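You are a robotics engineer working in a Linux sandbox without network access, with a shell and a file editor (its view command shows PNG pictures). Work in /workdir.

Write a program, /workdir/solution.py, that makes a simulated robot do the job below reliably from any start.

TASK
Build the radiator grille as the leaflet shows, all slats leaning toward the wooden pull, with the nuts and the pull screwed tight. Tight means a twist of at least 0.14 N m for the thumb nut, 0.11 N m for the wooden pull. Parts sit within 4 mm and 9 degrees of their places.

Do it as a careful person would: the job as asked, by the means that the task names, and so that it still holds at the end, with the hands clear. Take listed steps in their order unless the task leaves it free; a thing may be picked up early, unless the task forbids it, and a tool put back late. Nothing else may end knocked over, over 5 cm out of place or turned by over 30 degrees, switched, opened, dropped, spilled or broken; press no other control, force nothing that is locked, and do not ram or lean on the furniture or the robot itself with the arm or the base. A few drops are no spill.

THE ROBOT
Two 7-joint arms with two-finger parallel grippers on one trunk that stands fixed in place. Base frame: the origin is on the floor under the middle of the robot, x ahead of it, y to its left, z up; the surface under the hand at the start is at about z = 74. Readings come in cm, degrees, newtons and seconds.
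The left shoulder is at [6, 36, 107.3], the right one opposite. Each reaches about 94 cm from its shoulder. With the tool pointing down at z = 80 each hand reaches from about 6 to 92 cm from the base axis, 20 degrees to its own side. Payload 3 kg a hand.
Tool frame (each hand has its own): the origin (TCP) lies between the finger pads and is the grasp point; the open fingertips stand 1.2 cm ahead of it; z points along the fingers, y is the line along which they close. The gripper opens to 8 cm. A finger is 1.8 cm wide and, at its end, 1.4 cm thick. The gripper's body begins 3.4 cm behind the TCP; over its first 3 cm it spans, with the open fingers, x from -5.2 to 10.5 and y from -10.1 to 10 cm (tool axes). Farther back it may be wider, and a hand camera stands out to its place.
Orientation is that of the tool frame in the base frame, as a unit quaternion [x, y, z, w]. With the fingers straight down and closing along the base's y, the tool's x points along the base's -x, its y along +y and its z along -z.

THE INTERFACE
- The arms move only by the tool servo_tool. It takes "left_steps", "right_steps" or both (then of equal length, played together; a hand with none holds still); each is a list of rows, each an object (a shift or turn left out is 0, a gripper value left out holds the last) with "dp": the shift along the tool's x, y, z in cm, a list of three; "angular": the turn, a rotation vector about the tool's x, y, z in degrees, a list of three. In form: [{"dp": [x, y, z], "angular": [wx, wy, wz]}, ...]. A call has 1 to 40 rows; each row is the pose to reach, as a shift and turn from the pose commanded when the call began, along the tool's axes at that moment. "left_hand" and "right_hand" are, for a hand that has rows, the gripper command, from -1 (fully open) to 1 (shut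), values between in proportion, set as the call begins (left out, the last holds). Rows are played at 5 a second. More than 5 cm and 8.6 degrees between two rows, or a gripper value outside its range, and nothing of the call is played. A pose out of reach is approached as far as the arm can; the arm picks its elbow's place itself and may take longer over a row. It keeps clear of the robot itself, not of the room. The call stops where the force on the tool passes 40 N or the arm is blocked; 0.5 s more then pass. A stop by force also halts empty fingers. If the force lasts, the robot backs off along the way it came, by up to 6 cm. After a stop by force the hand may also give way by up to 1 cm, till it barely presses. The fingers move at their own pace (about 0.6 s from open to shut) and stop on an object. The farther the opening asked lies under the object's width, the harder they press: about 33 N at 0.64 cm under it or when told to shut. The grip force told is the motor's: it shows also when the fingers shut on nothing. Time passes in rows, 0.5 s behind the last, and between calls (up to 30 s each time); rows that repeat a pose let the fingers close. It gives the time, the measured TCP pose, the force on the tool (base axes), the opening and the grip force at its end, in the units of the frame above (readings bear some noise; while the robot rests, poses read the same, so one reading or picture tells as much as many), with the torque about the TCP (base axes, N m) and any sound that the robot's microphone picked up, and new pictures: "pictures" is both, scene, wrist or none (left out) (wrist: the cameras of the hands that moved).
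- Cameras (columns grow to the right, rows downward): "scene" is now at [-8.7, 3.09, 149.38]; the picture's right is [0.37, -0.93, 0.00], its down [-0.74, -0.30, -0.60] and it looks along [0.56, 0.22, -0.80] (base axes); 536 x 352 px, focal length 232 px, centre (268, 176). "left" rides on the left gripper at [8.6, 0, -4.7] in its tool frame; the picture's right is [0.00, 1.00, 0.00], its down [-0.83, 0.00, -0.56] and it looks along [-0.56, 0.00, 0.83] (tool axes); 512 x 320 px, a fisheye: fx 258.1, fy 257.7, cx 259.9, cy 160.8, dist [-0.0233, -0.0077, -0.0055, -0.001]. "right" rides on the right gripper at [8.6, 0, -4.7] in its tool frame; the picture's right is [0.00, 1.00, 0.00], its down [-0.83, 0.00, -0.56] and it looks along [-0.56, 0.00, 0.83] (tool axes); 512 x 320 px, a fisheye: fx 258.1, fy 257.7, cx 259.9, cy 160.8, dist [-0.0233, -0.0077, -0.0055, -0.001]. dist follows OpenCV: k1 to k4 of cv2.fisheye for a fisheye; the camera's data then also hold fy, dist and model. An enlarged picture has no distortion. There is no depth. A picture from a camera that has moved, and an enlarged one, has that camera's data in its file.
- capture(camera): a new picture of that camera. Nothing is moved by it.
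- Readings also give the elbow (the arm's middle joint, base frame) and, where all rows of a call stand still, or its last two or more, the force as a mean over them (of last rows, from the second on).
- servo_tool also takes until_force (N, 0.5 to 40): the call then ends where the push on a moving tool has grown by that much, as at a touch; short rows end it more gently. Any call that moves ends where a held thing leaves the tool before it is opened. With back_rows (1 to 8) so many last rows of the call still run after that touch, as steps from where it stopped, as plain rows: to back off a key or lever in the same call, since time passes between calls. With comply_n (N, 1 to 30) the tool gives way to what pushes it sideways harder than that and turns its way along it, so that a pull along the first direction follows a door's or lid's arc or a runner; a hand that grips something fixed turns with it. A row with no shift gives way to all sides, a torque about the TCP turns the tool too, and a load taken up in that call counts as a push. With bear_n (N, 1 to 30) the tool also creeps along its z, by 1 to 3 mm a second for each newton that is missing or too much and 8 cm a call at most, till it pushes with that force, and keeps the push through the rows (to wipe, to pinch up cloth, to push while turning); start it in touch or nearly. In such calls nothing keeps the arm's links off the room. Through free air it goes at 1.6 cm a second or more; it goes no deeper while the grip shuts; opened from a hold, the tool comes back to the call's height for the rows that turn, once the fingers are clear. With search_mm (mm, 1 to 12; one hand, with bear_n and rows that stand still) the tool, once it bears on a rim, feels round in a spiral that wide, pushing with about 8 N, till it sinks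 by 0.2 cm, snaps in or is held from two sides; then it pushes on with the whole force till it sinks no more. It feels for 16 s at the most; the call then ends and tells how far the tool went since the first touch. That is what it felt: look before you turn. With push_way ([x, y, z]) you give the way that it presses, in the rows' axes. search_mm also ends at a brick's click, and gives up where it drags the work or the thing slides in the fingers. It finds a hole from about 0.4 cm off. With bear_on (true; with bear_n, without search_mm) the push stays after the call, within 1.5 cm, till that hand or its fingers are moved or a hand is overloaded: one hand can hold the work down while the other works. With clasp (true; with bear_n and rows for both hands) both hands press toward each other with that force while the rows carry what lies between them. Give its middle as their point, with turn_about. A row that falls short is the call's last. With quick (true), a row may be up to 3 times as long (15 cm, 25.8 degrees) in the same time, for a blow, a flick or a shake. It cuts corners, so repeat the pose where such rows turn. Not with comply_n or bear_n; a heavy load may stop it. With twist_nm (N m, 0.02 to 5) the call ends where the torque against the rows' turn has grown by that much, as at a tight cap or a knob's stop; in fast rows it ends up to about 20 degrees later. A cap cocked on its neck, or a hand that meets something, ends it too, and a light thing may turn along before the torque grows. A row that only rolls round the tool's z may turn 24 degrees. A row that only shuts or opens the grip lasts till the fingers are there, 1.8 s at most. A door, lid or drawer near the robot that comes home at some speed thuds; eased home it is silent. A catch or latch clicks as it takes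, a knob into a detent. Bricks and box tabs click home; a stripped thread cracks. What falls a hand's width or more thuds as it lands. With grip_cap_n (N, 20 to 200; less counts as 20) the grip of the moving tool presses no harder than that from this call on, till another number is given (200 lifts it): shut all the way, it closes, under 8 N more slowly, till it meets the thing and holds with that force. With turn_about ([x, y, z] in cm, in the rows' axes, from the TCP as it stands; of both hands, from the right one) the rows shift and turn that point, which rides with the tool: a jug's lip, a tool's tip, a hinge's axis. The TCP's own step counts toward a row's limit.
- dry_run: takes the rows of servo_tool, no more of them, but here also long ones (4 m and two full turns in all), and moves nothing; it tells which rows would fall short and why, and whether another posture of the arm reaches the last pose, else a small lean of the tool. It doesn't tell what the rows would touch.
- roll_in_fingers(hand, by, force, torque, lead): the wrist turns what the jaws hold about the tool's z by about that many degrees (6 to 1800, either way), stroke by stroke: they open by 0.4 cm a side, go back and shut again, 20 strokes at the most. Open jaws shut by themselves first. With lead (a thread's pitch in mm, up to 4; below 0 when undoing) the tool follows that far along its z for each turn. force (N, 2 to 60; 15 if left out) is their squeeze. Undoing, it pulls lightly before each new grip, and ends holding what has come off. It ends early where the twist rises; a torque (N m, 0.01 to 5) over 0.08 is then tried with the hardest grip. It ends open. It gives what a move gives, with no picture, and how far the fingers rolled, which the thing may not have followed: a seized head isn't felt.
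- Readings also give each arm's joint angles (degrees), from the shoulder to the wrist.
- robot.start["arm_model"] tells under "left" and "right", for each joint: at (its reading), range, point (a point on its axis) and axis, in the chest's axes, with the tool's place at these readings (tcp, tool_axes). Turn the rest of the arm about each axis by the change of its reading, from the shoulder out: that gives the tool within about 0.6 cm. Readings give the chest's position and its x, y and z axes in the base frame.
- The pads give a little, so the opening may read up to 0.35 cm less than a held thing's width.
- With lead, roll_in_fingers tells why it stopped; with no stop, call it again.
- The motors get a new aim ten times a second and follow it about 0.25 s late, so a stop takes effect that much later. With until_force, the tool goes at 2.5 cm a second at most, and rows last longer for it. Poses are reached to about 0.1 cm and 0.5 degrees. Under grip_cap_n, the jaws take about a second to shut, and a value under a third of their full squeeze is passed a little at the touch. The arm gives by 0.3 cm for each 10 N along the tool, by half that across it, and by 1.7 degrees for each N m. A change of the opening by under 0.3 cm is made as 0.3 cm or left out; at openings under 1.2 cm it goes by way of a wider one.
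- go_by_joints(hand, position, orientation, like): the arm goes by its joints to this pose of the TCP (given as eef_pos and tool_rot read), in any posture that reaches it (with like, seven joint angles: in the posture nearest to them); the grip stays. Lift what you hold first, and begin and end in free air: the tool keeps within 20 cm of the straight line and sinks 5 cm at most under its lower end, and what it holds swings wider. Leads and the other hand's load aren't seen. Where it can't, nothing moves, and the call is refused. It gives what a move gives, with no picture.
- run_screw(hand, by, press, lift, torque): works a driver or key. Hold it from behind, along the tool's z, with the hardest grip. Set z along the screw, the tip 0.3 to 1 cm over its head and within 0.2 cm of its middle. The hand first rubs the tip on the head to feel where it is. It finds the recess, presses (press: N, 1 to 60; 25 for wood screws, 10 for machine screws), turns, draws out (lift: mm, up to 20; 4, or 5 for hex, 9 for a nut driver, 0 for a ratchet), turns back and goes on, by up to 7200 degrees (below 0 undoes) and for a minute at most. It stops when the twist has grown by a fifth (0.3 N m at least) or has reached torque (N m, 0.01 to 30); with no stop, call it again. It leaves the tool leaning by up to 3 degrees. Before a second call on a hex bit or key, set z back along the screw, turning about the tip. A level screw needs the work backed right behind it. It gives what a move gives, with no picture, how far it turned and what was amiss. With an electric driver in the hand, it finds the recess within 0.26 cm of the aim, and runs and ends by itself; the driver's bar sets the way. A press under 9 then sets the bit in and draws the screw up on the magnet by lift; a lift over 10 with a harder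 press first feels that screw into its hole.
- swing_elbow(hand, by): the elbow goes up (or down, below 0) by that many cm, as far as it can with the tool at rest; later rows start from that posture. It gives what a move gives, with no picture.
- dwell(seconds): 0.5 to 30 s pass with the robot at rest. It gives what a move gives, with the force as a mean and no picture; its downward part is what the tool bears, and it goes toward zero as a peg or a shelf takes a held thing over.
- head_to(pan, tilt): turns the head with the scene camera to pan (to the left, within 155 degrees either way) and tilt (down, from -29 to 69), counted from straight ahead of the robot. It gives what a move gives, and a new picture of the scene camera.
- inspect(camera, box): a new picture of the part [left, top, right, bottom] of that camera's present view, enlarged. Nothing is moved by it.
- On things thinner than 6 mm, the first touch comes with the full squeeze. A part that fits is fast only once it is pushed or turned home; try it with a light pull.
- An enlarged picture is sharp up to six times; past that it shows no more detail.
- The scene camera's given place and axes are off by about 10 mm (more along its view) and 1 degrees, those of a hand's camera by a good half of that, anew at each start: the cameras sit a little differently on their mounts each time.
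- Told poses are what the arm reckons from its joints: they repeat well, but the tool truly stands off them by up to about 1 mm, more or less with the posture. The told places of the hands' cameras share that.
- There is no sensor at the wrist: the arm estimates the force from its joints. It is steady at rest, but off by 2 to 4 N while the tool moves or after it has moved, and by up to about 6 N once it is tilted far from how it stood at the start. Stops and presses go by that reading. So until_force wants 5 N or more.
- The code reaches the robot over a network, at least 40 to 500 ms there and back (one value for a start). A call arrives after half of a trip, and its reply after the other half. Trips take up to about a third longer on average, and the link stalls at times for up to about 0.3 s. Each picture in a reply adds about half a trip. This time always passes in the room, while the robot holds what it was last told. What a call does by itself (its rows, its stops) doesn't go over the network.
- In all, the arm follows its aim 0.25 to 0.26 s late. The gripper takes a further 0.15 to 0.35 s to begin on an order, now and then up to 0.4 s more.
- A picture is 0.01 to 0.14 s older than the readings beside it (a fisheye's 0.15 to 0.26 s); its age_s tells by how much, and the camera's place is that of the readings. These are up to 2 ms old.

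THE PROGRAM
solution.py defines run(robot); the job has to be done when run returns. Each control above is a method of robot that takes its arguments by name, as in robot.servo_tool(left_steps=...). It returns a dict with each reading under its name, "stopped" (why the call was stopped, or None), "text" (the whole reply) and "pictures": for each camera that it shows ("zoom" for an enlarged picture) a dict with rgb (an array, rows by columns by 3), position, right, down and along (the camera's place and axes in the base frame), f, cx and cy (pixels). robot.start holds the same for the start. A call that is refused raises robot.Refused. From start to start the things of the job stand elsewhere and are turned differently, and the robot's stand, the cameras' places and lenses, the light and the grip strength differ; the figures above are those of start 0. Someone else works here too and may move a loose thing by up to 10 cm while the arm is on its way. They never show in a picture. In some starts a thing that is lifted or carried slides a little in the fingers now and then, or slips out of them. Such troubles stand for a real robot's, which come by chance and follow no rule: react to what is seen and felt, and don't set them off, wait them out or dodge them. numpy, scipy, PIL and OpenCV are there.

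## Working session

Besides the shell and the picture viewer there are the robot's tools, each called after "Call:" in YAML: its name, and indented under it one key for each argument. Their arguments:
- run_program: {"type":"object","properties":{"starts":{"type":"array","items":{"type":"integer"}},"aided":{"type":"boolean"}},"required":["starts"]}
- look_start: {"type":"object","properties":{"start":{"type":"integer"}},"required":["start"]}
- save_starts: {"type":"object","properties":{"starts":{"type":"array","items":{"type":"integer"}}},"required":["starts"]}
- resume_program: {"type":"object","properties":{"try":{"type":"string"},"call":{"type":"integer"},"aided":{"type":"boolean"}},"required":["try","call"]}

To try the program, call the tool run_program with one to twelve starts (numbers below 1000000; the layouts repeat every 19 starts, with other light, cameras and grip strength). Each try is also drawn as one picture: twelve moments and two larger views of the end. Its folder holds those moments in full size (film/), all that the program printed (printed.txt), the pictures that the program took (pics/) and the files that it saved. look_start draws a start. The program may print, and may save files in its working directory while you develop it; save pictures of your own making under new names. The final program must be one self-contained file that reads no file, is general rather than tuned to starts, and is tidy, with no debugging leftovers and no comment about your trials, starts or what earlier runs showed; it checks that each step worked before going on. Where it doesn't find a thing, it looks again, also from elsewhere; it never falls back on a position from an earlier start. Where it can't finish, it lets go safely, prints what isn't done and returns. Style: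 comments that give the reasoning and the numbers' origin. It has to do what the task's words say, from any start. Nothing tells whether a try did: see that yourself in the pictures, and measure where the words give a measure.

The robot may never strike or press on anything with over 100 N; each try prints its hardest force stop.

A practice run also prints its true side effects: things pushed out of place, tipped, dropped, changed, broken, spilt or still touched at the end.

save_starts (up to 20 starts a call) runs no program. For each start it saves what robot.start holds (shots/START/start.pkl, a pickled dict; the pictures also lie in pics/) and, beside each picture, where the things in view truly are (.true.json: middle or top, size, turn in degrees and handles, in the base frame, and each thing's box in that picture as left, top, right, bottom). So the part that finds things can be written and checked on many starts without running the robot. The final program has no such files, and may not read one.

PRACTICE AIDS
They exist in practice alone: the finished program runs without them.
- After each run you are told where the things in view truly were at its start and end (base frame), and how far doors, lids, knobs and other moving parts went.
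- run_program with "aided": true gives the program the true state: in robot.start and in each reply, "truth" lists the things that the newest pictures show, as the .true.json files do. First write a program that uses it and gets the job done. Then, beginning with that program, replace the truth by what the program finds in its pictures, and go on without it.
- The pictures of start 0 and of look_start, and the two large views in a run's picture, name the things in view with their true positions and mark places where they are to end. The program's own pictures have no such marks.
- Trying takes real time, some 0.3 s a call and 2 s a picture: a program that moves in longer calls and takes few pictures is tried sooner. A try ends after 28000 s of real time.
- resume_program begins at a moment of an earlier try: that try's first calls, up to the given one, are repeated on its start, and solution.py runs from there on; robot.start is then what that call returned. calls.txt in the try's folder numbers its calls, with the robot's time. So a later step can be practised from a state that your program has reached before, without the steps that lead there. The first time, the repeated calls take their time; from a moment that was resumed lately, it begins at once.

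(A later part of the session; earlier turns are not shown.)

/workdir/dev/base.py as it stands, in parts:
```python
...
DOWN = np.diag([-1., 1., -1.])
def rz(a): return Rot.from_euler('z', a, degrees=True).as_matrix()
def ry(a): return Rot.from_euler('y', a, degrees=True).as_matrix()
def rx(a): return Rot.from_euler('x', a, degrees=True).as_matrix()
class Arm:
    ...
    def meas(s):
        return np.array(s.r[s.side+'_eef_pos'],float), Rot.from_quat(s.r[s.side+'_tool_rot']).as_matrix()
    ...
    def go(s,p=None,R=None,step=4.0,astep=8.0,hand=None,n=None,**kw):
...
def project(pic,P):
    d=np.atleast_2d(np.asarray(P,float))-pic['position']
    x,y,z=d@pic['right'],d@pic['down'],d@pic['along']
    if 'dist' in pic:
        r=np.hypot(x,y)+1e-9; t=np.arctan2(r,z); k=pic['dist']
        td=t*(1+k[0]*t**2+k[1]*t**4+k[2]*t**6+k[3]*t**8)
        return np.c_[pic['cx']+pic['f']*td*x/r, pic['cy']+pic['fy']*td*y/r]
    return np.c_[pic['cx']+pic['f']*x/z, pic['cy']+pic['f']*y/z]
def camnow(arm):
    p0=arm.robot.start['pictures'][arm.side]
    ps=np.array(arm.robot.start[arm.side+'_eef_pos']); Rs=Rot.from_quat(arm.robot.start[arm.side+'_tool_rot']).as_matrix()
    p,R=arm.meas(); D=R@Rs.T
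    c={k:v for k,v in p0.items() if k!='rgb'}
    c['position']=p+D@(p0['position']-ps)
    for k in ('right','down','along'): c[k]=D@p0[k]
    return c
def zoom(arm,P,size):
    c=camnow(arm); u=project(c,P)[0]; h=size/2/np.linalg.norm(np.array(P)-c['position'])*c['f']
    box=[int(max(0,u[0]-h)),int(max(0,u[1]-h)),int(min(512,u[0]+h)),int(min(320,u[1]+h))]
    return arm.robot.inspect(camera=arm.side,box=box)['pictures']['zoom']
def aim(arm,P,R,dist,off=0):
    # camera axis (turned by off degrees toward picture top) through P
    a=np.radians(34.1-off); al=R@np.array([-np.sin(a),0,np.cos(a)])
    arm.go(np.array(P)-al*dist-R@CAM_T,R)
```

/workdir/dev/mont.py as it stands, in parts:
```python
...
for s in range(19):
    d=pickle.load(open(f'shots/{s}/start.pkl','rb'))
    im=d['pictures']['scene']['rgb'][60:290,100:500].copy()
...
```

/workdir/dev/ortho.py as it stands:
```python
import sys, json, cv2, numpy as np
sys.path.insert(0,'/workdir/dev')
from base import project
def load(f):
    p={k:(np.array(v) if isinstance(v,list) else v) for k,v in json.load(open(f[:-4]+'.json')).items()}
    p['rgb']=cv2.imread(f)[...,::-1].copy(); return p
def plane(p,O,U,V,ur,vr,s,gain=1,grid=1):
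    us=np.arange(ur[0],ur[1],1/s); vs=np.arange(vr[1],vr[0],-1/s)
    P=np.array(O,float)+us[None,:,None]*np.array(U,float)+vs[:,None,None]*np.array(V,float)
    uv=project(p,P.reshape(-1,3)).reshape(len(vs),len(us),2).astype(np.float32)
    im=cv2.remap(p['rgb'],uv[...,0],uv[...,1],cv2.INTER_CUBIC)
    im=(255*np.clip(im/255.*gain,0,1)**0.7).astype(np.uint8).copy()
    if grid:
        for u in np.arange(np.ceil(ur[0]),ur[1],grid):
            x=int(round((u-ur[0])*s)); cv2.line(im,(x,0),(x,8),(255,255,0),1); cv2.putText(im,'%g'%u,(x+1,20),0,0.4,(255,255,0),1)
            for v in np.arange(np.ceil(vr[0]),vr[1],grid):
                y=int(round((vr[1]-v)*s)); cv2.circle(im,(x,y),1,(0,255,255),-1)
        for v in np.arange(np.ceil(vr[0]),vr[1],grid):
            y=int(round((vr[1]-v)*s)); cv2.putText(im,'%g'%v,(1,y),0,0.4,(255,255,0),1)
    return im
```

View /workdir/out/a.png

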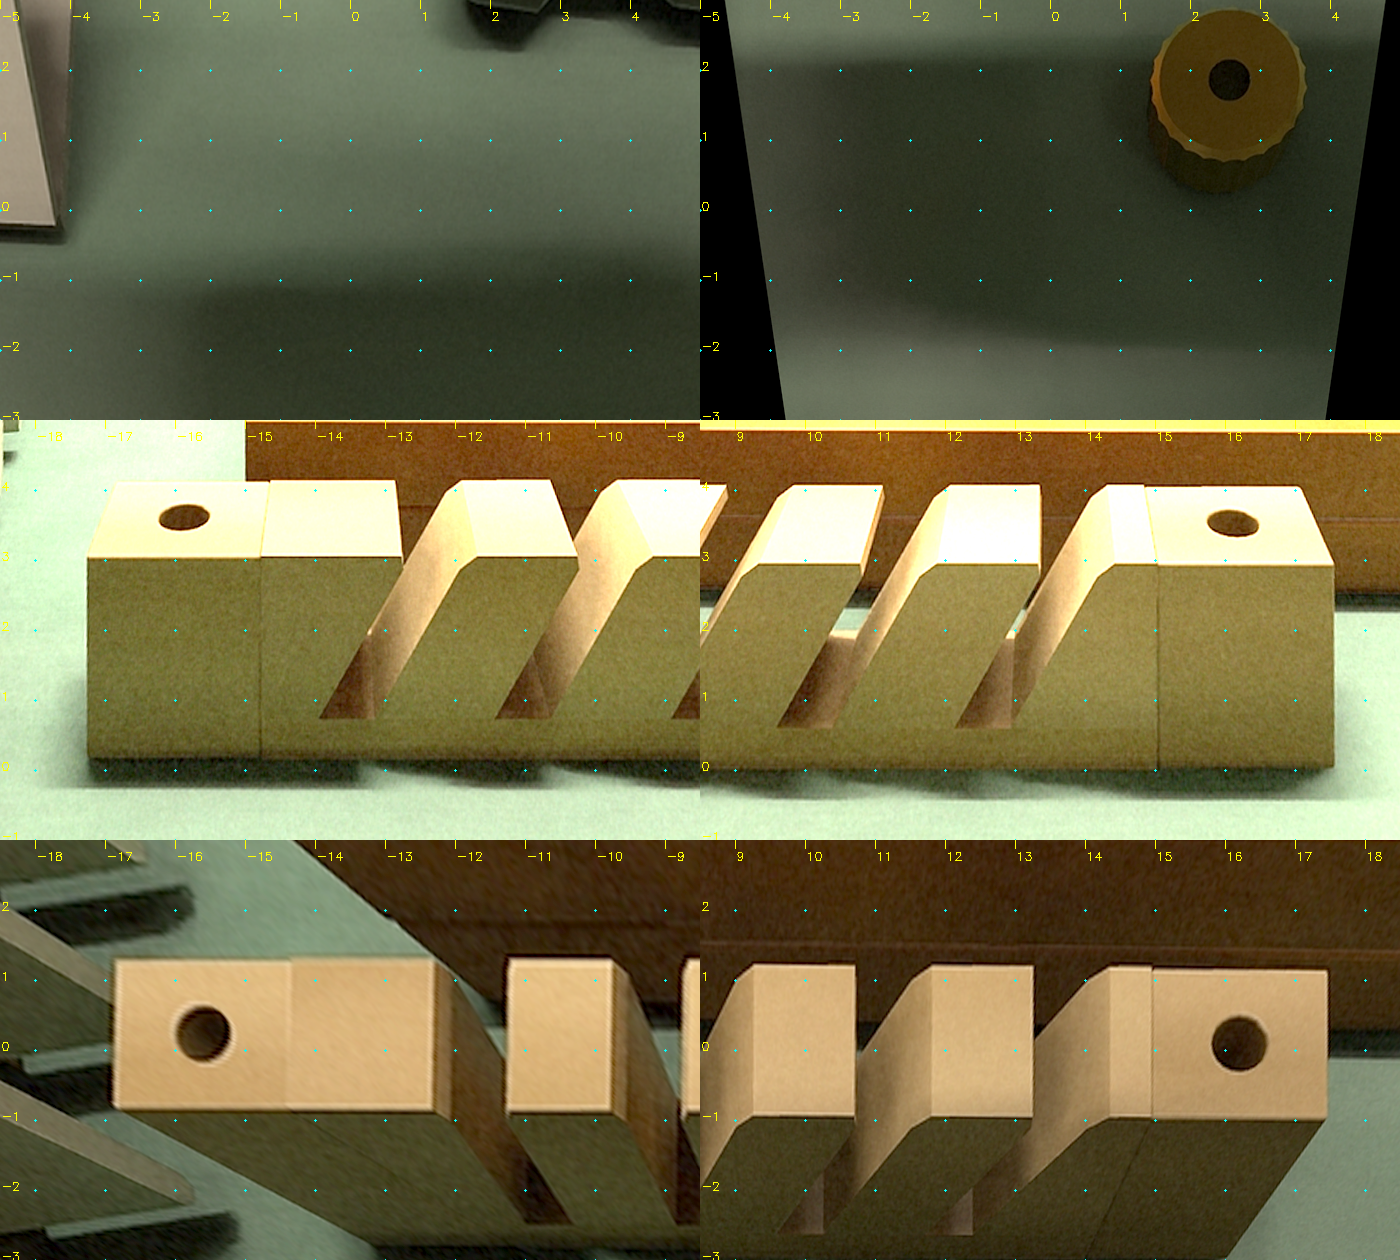

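```bash
cd /workdir; cat runs/006_start3/calls.txt runs/006_start3/printed.txt; for f in runs/006_start3/pics/*zoom.json; do cat $f; echo; done; cat > dev/m2.py <<'E'
import sys,glob,pickle; sys.path.insert(0,'dev')
from ortho import *
ims=[]
for s in range(19):
    d=pickle.load(open(f'shots/{s}/start.pkl','rb'))
    im=plane(d['pictures']['scene'],[0,0,75],[0,-1,0],[1,0,0],(-75,45),(15,95),3.3,1.3,10)
    cv2.putText(im,str(s),(25,45),0,0.7,(255,255,255),2); ims.append(im)
ims.append(ims[0]*0)
cv2.imwrite('out/a.png',np.vstack([np.hstack(ims[i*4:i*4+4]) for i in range(5)])[...,::-1])
E
python3 dev/m2.py
```

```text
1 1.8 s servo_tool
2 3.5 s servo_tool
3 3.6 s inspect
4 5.3 s servo_tool
5 5.5 s inspect
6 7.6 s servo_tool
7 11.2 s servo_tool
8 11.3 s inspect
9 13.8 s servo_tool
10 14.0 s inspect
11 15.5 s servo_tool
12 15.7 s inspect
13 17.0 s servo_tool
14 17.1 s inspect
{"position": [62.82, -17.64, 93.18], "right": [-0.0003, 1.0, 0.0002], "down": [0.8282, 0.0002, 0.5605], "along": [0.5605, 0.0004, -0.8282], "f": 884.0, "cx": 253.5, "cy": 264.7, "age_s": 0.192}
{"position": [48.09, -25.12, 90.55], "right": [0.0006, 1.0, 0.001], "down": [0.8262, -0.0011, 0.5635], "along": [0.5635, 0.0004, -0.8262], "f": 1000.1, "cx": 253.2, "cy": 458.2, "age_s": 0.195}
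{"position": [25.09, 29.06, 86.38], "right": [-0.0007, 1.0, 0.0013], "down": [0.5117, -0.0008, 0.8592], "along": [0.8592, 0.0012, -0.5117], "f": 884.0, "cx": 261.1, "cy": 264.7, "age_s": 0.18}
{"position": [25.15, 2.03, 86.36], "right": [-0.0007, 1.0, 0.0014], "down": [0.5113, -0.001, 0.8593], "along": [0.8593, 0.0013, -0.5113], "f": 876.0, "cx": 263.0, "cy": 266.4, "age_s": 0.165}
{"position": [31.19, 12.99, 89.28], "right": [-0.0015, 1.0, 0.0092], "down": [0.6379, -0.0061, 0.7701], "along": [0.7701, 0.0071, -0.6379], "f": 404.8, "cx": -228.7, "cy": 352.5, "age_s": 0.155}
{"position": [30.97, 5.36, 89.04], "right": [-0.0034, 0.9998, 0.0191], "down": [0.621, -0.0128, 0.7837], "along": [0.7838, 0.0145, -0.6208], "f": 637.5, "cx": 438.4, "cy": 377.6, "age_s": 0.154}
```

View /workdir/out/a.png

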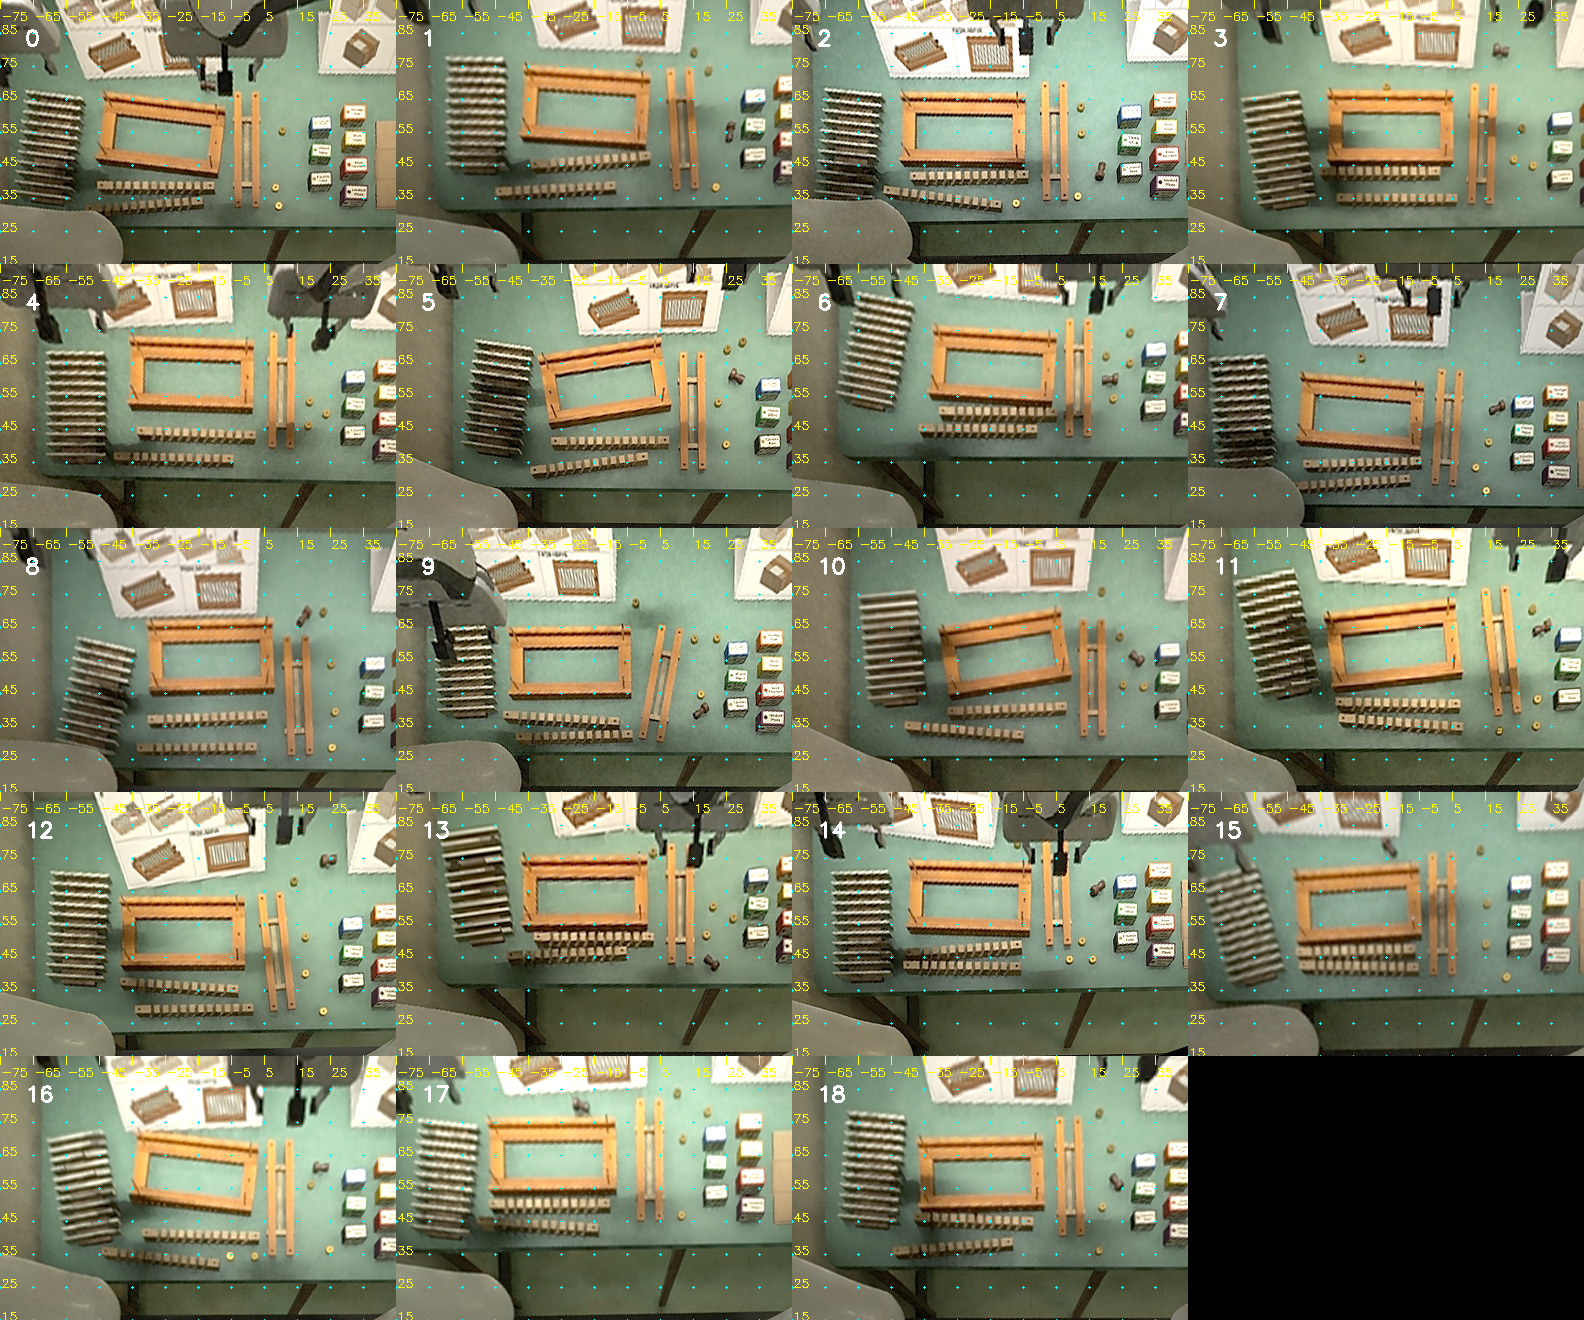

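```bash
cd /workdir; cat dev/base.py > solution.py; cat >> solution.py <<'E'
def run(robot):
    L=Arm(robot,'left'); Rr=Arm(robot,'right')
    L.go([45,45,100],DOWN)
    P=[78.5,-18.5,75]
    aim(Rr,P,DOWN,22,10); zoom(Rr,P,14)
    aim(Rr,P,rz(-60)@DOWN,25,-8); zoom(Rr,P,14)
    aim(Rr,P,rz(60)@DOWN,25,-8); zoom(Rr,P,14)
    # frame end seen from the right, low
    aim(Rr,[55,-5,76],rz(90)@ry(-20)@DOWN,24,3); zoom(Rr,[55,-5,76],24); zoom(Rr,[62.5,-5,77],9); zoom(Rr,[47.5,-5,77],9); print(Rr.r['text'])
    aim(Rr,[55,-4,76],rz(90)@DOWN,24,25); zoom(Rr,[55,-4,76],24); print(Rr.r['text'])
    Rr.go([45,-35,105],DOWN)
    P=[42.2,2,76]
    aim(L,P,ry(-25)@DOWN,20,0); print(L.r['text'])
    P=[42.2,29,77]
    aim(L,P,DOWN,17,30); print(L.r['text']); print(L.r.keys())
E
```

```text
(no output)
```

Call:
run_program:
  starts: [3]

```text
start 3: the program ran to its end; ended at 24 s after 16 calls; force stops 0; side effects: none; picture: runs/007_start3/film.png
truly, at the start (base frame, cm): grille frame middle [55.3, 12.2, 77.1], turned -91.0 degrees; slotted rail middle [34.4, 10.4, 75.5], turned -91.0 degrees; cover strip middle [50.5, -12.1, 75.6], turned -2.0 degrees; slotted rail middle [42.2, 15.4, 75.5], turned -90.0 degrees; cover strip middle [50.3, -17.5, 75.6], turned -2.0 degrees; louvre slat middle [34.6, 42.7, 75.8], turned 8.0 degrees; louvre slat middle [37.5, 43.2, 75.8], turned 8.0 degrees; louvre slat middle [40.5, 43.6, 75.8], turned 8.0 degrees; louvre slat middle [43.5, 44.0, 75.8], turned 8.0 degrees; louvre slat middle [46.4, 44.4, 75.8], turned 8.0 degrees; louvre slat middle [49.4, 44.9, 75.8], turned 8.0 degrees; louvre slat middle [52.4, 45.3, 75.8], turned 8.0 degrees; louvre slat middle [55.4, 45.7, 75.8], turned 8.0 degrees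; louvre slat middle [58.3, 46.2, 75.8], turned 8.0 degrees; louvre slat middle [61.3, 46.6, 75.8], turned 8.0 degrees; louvre slat middle [64.3, 47.0, 75.8], turned 8.0 degrees
truly, at the end (base frame, cm): grille frame middle [55.3, 12.2, 77.1], turned -91.0 degrees; slotted rail middle [34.4, 10.4, 75.5], turned -91.0 degrees; cover strip middle [50.5, -12.1, 75.6], turned -2.0 degrees; slotted rail middle [42.2, 15.4, 75.5], turned -90.0 degrees; cover strip middle [50.3, -17.5, 75.6], turned -2.0 degrees; louvre slat middle [34.6, 42.7, 75.8], turned 8.0 degrees; louvre slat middle [37.5, 43.2, 75.8], turned 8.0 degrees; louvre slat middle [40.5, 43.6, 75.8], turned 8.0 degrees; louvre slat middle [43.5, 44.0, 75.8], turned 8.0 degrees; louvre slat middle [46.4, 44.4, 75.8], turned 8.0 degrees; louvre slat middle [49.4, 44.9, 75.8], turned 8.0 degrees; louvre slat middle [52.4, 45.3, 75.8], turned 8.0 degrees; louvre slat middle [55.4, 45.7, 75.8], turned 8.0 degrees; louvre slat middle [58.3, 46.2, 75.8], turned 8.0 degrees; louvre slat middle [61.3, 46.6, 75.8], turned 8.0 degrees; louvre slat middle [64.3, 47.0, 75.8], turned 8.0 degrees
.6]
clock: 20.9
left_eef_pos: [34.82, 2.0, 85.6]
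left_tool_rot: [-0.002, 0.976, 0.002, 0.216]
left_contact_force: [-0.2, 0.8, 1.2]
left_moment: [-0.4, 0.23, -0.26]
left_grip_width: 7.99
left_gripper_force: 0.0
left_joint angles: [-54.6, -20.3, 109.0, 155.3, -23.3, 4.7, 81.1]
left_elbow: [4.51, 20.51, 135.99]
right_eef_pos: [44.98, -35.02, 104.98]
right_tool_rot: [0.0, 1.0, -0.001, 0.001]
right_contact_force: [-0.7, -0.7, 1.5]
right_moment: [0.01, -0.09, 0.05]
right_grip_width: 7.99
right_gripper_force: 0.1
right_joint angles: [-14.0, -27.4, 14.9, 148.7, 7.9, 58.0, -5.0]
right_elbow: [-0.69, -32.09, 139.0]
left joints allow a turn about the tool's z of: [320.0, -110.0]
chest position: [0.01, 0.0, 107.3]
chest axes: [[1.0, 0.0, -0.0001], [0.0, 1.0, -0.0001], [0.0001, 0.0001, 1.0]]
head pan, tilt: [5.5, 50.6]
stopped stopped in row 8 (left hand): the arm was blocked (forearm on something outside); the commanded pose is now the measured one
clock: 23.5
left_eef_pos: [49.55, 28.85, 89.19]
left_tool_rot: [0.001, 1.0, -0.003, 0.001]
left_contact_force: [-2.6, -0.2, 1.4]
left_moment: [-0.14, -0.3, 0.07]
left_grip_width: 7.99
left_gripper_force: 0.0
left_joint angles: [-80.2, 25.2, 85.0, 146.1, -41.5, 39.2, 38.5]
left_elbow: [16.5, 48.51, 135.6]
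right_eef_pos: [45.0, -35.06, 104.95]
right_tool_rot: [0.0, 1.0, 0.0, 0.001]
right_contact_force: [1.2, -0.6, 1.8]
right_moment: [0.09, 0.1, 0.05]
right_grip_width: 7.99
right_gripper_force: 0.1
right_joint angles: [-14.0, -27.3, 14.8, 148.7, 7.9, 58.0, -5.0]
right_elbow: [-0.69, -32.09, 139.0]
left joints allow a turn about the tool's z of: [260.0, -100.0]
the left forearm leant on something, up to 31 N
chest position: [0.01, -0.05, 107.3]
chest axes: [[1.0, 0.0, -0.0001], [0.0, 1.0, 0.0004], [0.0001, -0.0004, 1.0]]
head pan, tilt: [5.5, 50.6]
stops so far: 1
stopped in row 8 (left hand): the arm was blocked (forearm on something outside); the commanded pose is now the measured one
dict_keys(['stopped', 'text', 'clock', 'left_eef_pos', 'left_tool_rot', 'left_contact_force', 'left_moment', 'left_grip_width', 'left_gripper_force', 'left_joint angles', 'left_elbow', 'right_eef_pos', 'right_tool_rot', 'right_contact_force', 'right_moment', 'right_grip_width', 'right_gripper_force', 'right_joint angles', 'right_elbow', "left joints allow a turn about the tool's z of", 'the left forearm leant on something, up to 31 N', 'chest position', 'chest axes', 'head pan, tilt', 'stops so far', 'stopped in row 8 (left hand)', 'pictures'])
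```

```bash
cd /workdir; cat runs/007_start3/printed.txt | grep -E "joint angles|elbow|clock|stopped|short" | head -20; cat > solution.py <<'E'
def run(robot):
    for pan,tilt in ((50,10),(100,20),(0,-10),(-60,15),(150,20),(70,55)):
        robot.head_to(pan=pan,tilt=tilt)
E
```

```text
clock: 12.1
left_joint angles: [-4.3, -20.3, -8.7, 151.3, -4.0, 48.9, -9.8]
left_elbow: [2.59, 36.99, 139.81]
right_joint angles: [-20.3, 15.9, 41.5, 134.8, 17.7, 27.4, -85.9]
right_elbow: [21.59, -36.0, 136.01]
clock: 14.3
left_joint angles: [-4.3, -20.3, -8.7, 151.3, -4.0, 48.9, -9.8]
left_elbow: [2.59, 36.99, 139.81]
right_joint angles: [8.5, 21.6, 30.4, 111.8, -14.0, 50.1, -43.7]
right_elbow: [23.4, -29.19, 134.11]
clock: 20.9
left_joint angles: [-54.6, -20.3, 109.0, 155.3, -23.3, 4.7, 81.1]
left_elbow: [4.51, 20.51, 135.99]
right_joint angles: [-14.0, -27.4, 14.9, 148.7, 7.9, 58.0, -5.0]
right_elbow: [-0.69, -32.09, 139.0]
stopped stopped in row 8 (left hand): the arm was blocked (forearm on something outside); the commanded pose is now the measured one
clock: 23.5
left_joint angles: [-80.2, 25.2, 85.0, 146.1, -41.5, 39.2, 38.5]
left_elbow: [16.5, 48.51, 135.6]
right_joint angles: [-14.0, -27.3, 14.8, 148.7, 7.9, 58.0, -5.0]
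```

Call:
run_program:
  starts: [3]

```text
start 3: the program ran to its end; ended at 14 s after 6 calls; force stops 0; side effects: none; picture: runs/008_start3/film.png
truly, at the start (base frame, cm): grille frame middle [55.3, 12.2, 77.1], turned -91.0 degrees; slotted rail middle [34.4, 10.4, 75.5], turned -91.0 degrees; cover strip middle [50.5, -12.1, 75.6], turned -2.0 degrees; slotted rail middle [42.2, 15.4, 75.5], turned -90.0 degrees; cover strip middle [50.3, -17.5, 75.6], turned -2.0 degrees; louvre slat middle [34.6, 42.7, 75.8], turned 8.0 degrees; louvre slat middle [37.5, 43.2, 75.8], turned 8.0 degrees; louvre slat middle [40.5, 43.6, 75.8], turned 8.0 degrees; louvre slat middle [43.5, 44.0, 75.8], turned 8.0 degrees; louvre slat middle [46.4, 44.4, 75.8], turned 8.0 degrees; louvre slat middle [49.4, 44.9, 75.8], turned 8.0 degrees; louvre slat middle [52.4, 45.3, 75.8], turned 8.0 degrees; louvre slat middle [55.4, 45.7, 75.8], turned 8.0 degrees; louvre slat middle [58.3, 46.2, 75.8], turned 8.0 degrees; louvre slat middle [61.3, 46.6, 75.8], turned 8.0 degrees; louvre slat middle [64.3, 47.0, 75.8], turned 8.0 degrees
truly, at the end (base frame, cm): grille frame middle [55.3, 12.2, 77.1], turned -91.0 degrees; slotted rail middle [34.4, 10.4, 75.5], turned -91.0 degrees; cover strip middle [50.5, -12.1, 75.6], turned -2.0 degrees; slotted rail middle [42.2, 15.4, 75.5], turned -90.0 degrees; cover strip middle [50.3, -17.5, 75.6], turned -2.0 degrees; louvre slat middle [34.6, 42.7, 75.8], turned 8.0 degrees; louvre slat middle [37.5, 43.2, 75.8], turned 8.0 degrees; louvre slat middle [40.5, 43.6, 75.8], turned 8.0 degrees; louvre slat middle [43.5, 44.0, 75.8], turned 8.0 degrees; louvre slat middle [46.4, 44.4, 75.8], turned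 8.0 degrees; louvre slat middle [49.4, 44.9, 75.8], turned 8.0 degrees; louvre slat middle [52.4, 45.3, 75.8], turned 8.0 degrees; louvre slat middle [55.4, 45.7, 75.8], turned 8.0 degrees; louvre slat middle [58.3, 46.2, 75.8], turned 8.0 degrees; louvre slat middle [61.3, 46.6, 75.8], turned 8.0 degrees; louvre slat middle [64.3, 47.0, 75.8], turned 8.0 degrees
```

```bash
cd /workdir; python3 - <<'E'
import cv2,glob,numpy as np
fs=sorted(glob.glob('runs/008_start3/pics/*scene.png'))[1:]
ims=[(255*(cv2.imread(f)/255.)**0.55).astype(np.uint8) for f in fs]
cv2.imwrite('out/a.png',np.vstack([np.hstack(ims[:3]),np.hstack(ims[3:6])]))
fs=sorted(glob.glob('runs/007_start3/pics/*zoom.png')); print(fs)
ims=[cv2.resize((255*(cv2.imread(f)[::-1,::-1]/255.)**0.7).astype(np.uint8),(400,400)) for f in fs]; ims.append(ims[0]*0)
cv2.imwrite('out/b.png',np.vstack([np.hstack(ims[:4]),np.hstack(ims[4:8])]))
E
```

```text
['runs/007_start3/pics/003_zoom.png', 'runs/007_start3/pics/006_zoom.png', 'runs/007_start3/pics/008_zoom.png', 'runs/007_start3/pics/011_zoom.png', 'runs/007_start3/pics/012_zoom.png', 'runs/007_start3/pics/013_zoom.png', 'runs/007_start3/pics/015_zoom.png']
```

View /workdir/out/a.png

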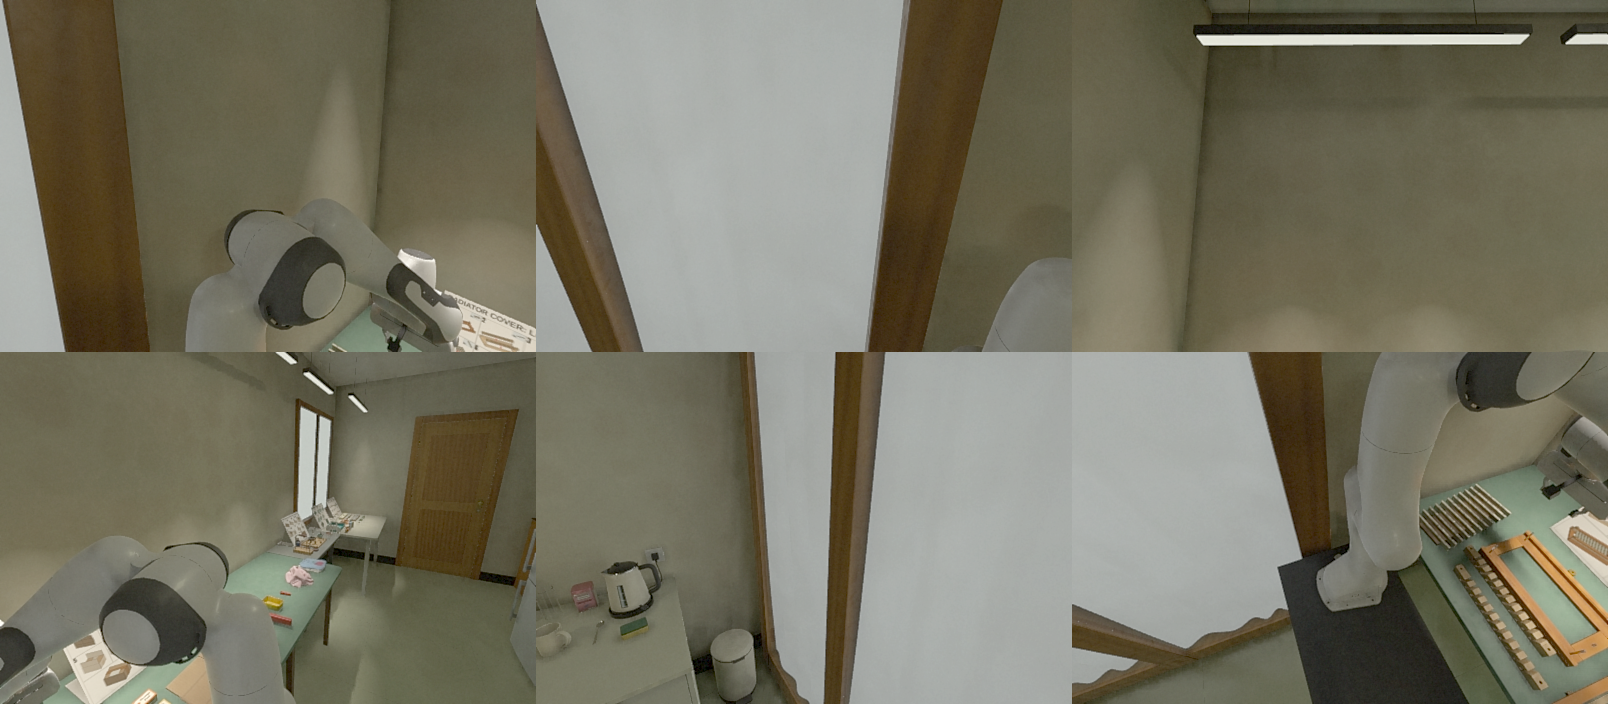

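View /workdir/out/b.png

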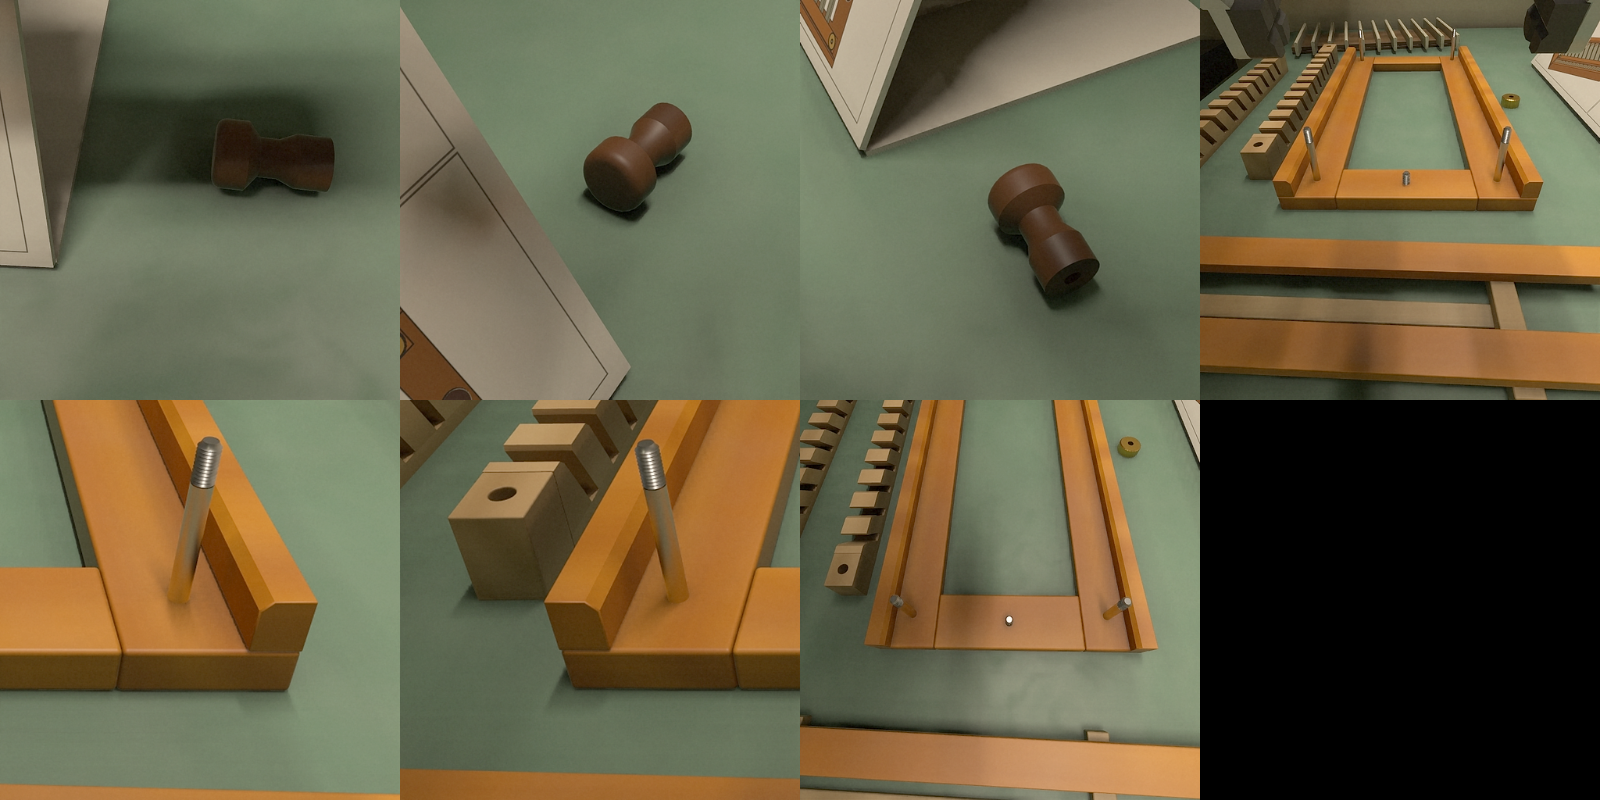

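```bash
cd /workdir; cat > dev/m1.py <<'E'
import sys,glob; sys.path.insert(0,'dev')
from ortho import *
from base import rz
fs=sorted(glob.glob('runs/007_start3/pics/*zoom.png')); P=[load(f) for f in fs]
R=rz(-91); U,V=R[:,0],R[:,1]; O=np.array([55.3,12.2,74])
ims=[plane(P[4],O+18.5*U,V,[0,0,1],(3,11),(-1,7),60),
plane(P[4],O+16.25*U,V,[0,0,1],(3,11),(-1,7),60),
plane(P[0],[78.5,-18.5,75.05],[0,-1,0],[1,0,0],(-2,6),(-4,4),60,2),
]
a=np.hstack(ims)
b=plane(P[6],O+[0,0,1.2],V,-U,(-12,12),(-20,-12),60)
c=plane(P[3],O+16.25*U,V,[0,0,1],(-12,12),(0,7),60)
cv2.imwrite('out/a.png',np.vstack([a,b[:,:1440],c[:,:1440]])[...,::-1])
E
python3 dev/m1.py
```

```text
(no output)
```

View /workdir/out/a.png

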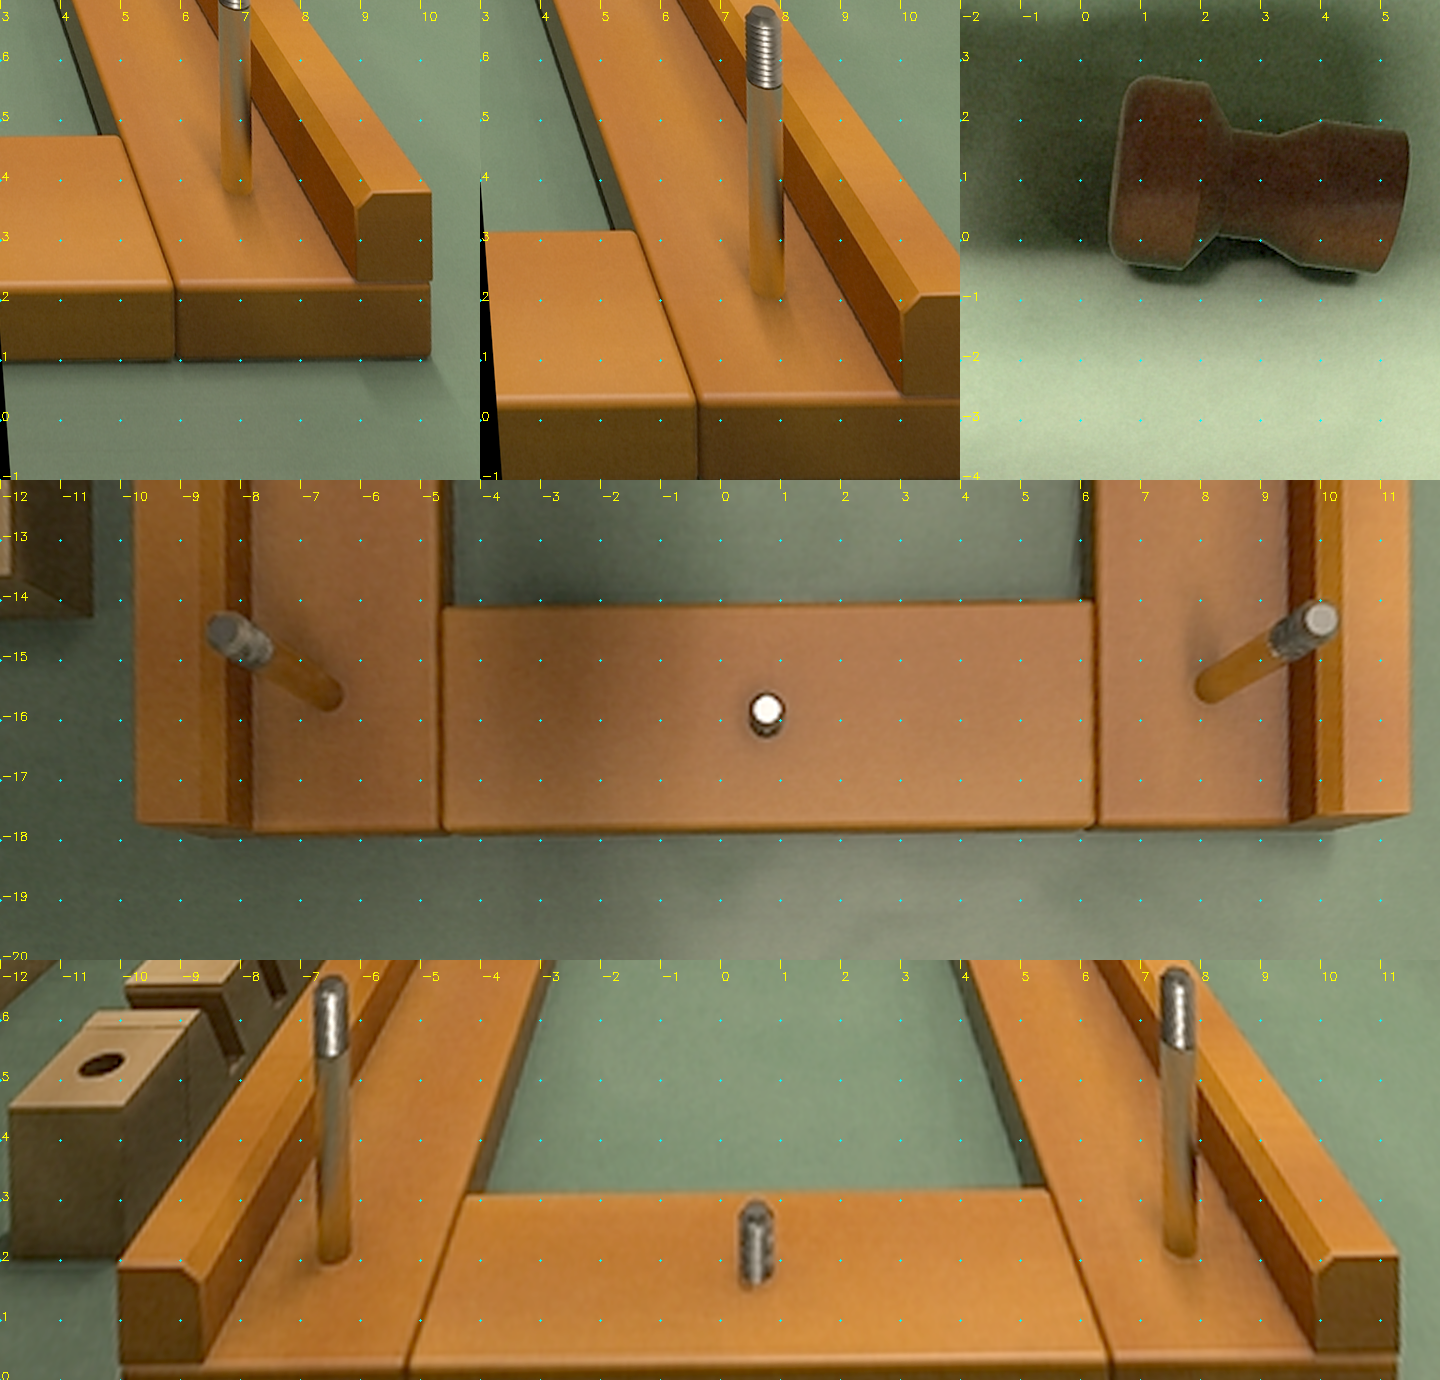

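```bash
cd /workdir; cat > dev/kin.py <<'E'
import numpy as np
from scipy.spatial.transform import Rotation as Rot
class Kin:
    def __init__(s, start, side):
        m=start['arm_model'][side]
        s.q0=np.array(m['at'],float); s.range=np.array(m['range'],float)
        s.pt=np.array(m['point'],float)+start['chest position']; s.ax=np.array(m['axis'],float)
        s.ax/=np.linalg.norm(s.ax,axis=1)[:,None]
        s.tcp=np.array(m['tcp'])+start['chest position']; s.R0=Rot.from_matrix(np.array(m['tool_axes']).T).as_matrix()
    def fk(s,q):
        R=np.eye(3); t=np.zeros(3); pts=[]; axs=[]
        turns=Rot.from_rotvec(s.ax*np.radians(np.asarray(q)-s.q0)[:,None]).as_matrix()
        for p,a,T in zip(s.pt,s.ax,turns):
            pts.append(R@p+t); axs.append(R@a)
            t=t+R@(p-T@p); R=R@T
        return R@s.tcp+t, R@s.R0, np.array(pts), np.array(axs)
    def jac(s,q):
        p,R,pts,axs=s.fk(q)
        return np.vstack([np.cross(axs,p-pts).T, axs.T])
    def ik(s,p,R,q,j3):
        q=np.array(q,float); q[2]=j3; free=[0,1,3,4,5,6]
        for _ in range(60):
            pc,Rc,pts,axs=s.fk(q)
            e=np.r_[p-pc,30*Rot.from_matrix(R@Rc.T).as_rotvec()]
            if np.linalg.norm(e)<0.01: return q
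            J=np.vstack([np.cross(axs,pc-pts).T,30*axs.T])[:,free]
            d=np.degrees(np.linalg.solve(J.T@J+0.5*np.eye(6),J.T@e))
            q[free]+=d*min(1,25/np.abs(d).max())
        return None
E
cat dev/base.py > solution.py; cat >> solution.py <<'E'
def run(robot):
    L=Arm(robot,'left'); Rr=Arm(robot,'right')
    fr=[t for t in robot.start['truth'] if t['name']=='grille frame'][0]
    C=np.array(fr['centre']); C[2]=75
    data=[]
    def rec(A,zoomit=True):
        r=robot.capture(camera=A.side)
        p,R=A.meas(); e=p-A.p; a=Rot.from_matrix(R@A.R.T).as_rotvec(degrees=True)
        print(A.side,np.round(A.p,1),'err',np.round(e,2),np.round(a,2),A.r[A.side+'_joint angles'],A.r[A.side+'_elbow'],A.r['clock'], 'then', r.get(A.side+'_eef_pos'))
        z=robot.inspect(camera=A.side,box=[130,0,390,260])
        data.append(dict(side=A.side,raw=r['pictures'][A.side],zoom=z['pictures']['zoom'],r={k:v for k,v in A.r.items() if k!='pictures'}))
    Rr.go([45,-35,103],DOWN)
    for yaw,tilt,roll,d,du in ((0,0,0,26,0),(0,0,0,20,12),(0,0,0,20,-12),(-90,0,0,30,0),(-45,0,0,26,0),(60,0,0,26,0),(-150,0,0,28,0),(0,0,30,26,0),(0,0,-25,26,0),(0,20,0,28,0)):
        aim(L,C+[0,du,0],rz(yaw)@ry(tilt)@rx(roll)@DOWN,d,8); rec(L)
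    L.go([45,40,103],DOWN)
    for yaw,tilt,roll,d,du in ((0,0,0,26,-5),(0,0,0,20,-12),(90,0,0,28,-5),(45,0,0,26,-5),(150,0,0,26,-8),(90,-20,0,26,-8),(0,0,25,26,-5)):
        aim(Rr,C+[0,du,0],rz(yaw)@ry(tilt)@rx(roll)@DOWN,d,8); rec(Rr)
    Rr.go([45,-35,103],DOWN)
    sc=[robot.capture(camera='scene')['pictures']['scene']]
    u=project(sc[0],C)[0].astype(int)
    sc.append(robot.inspect(camera='scene',box=[int(u[0]-60),int(u[1]-40),int(u[0]+60),int(u[1]+40)])['pictures']['zoom'])
    pickle.dump(dict(start=robot.start,data=data,scene=sc),open('cal.pkl','wb'))
    # tracking
    L.go([50,11,90],DOWN)
    for k in range(3):
        r=robot.dwell(seconds=0.5); print(r['left_eef_pos'],r['left_tool_rot'])
    for d in (0.03,0.03,0.03,-0.03,-0.03,0.1):
        L.go(L.p+[0,d,0]); print(np.round(L.p,2),L.r['left_eef_pos'],L.r['left_tool_rot'],L.r['clock'])
    rows=L.rows(L.p,rz(105)@DOWN)
    print(robot.dry_run(left_steps=rows)['text'])
    L.go(L.p,rz(105)@DOWN); print(L.r['text'])
E
```

```text
(no output)
```

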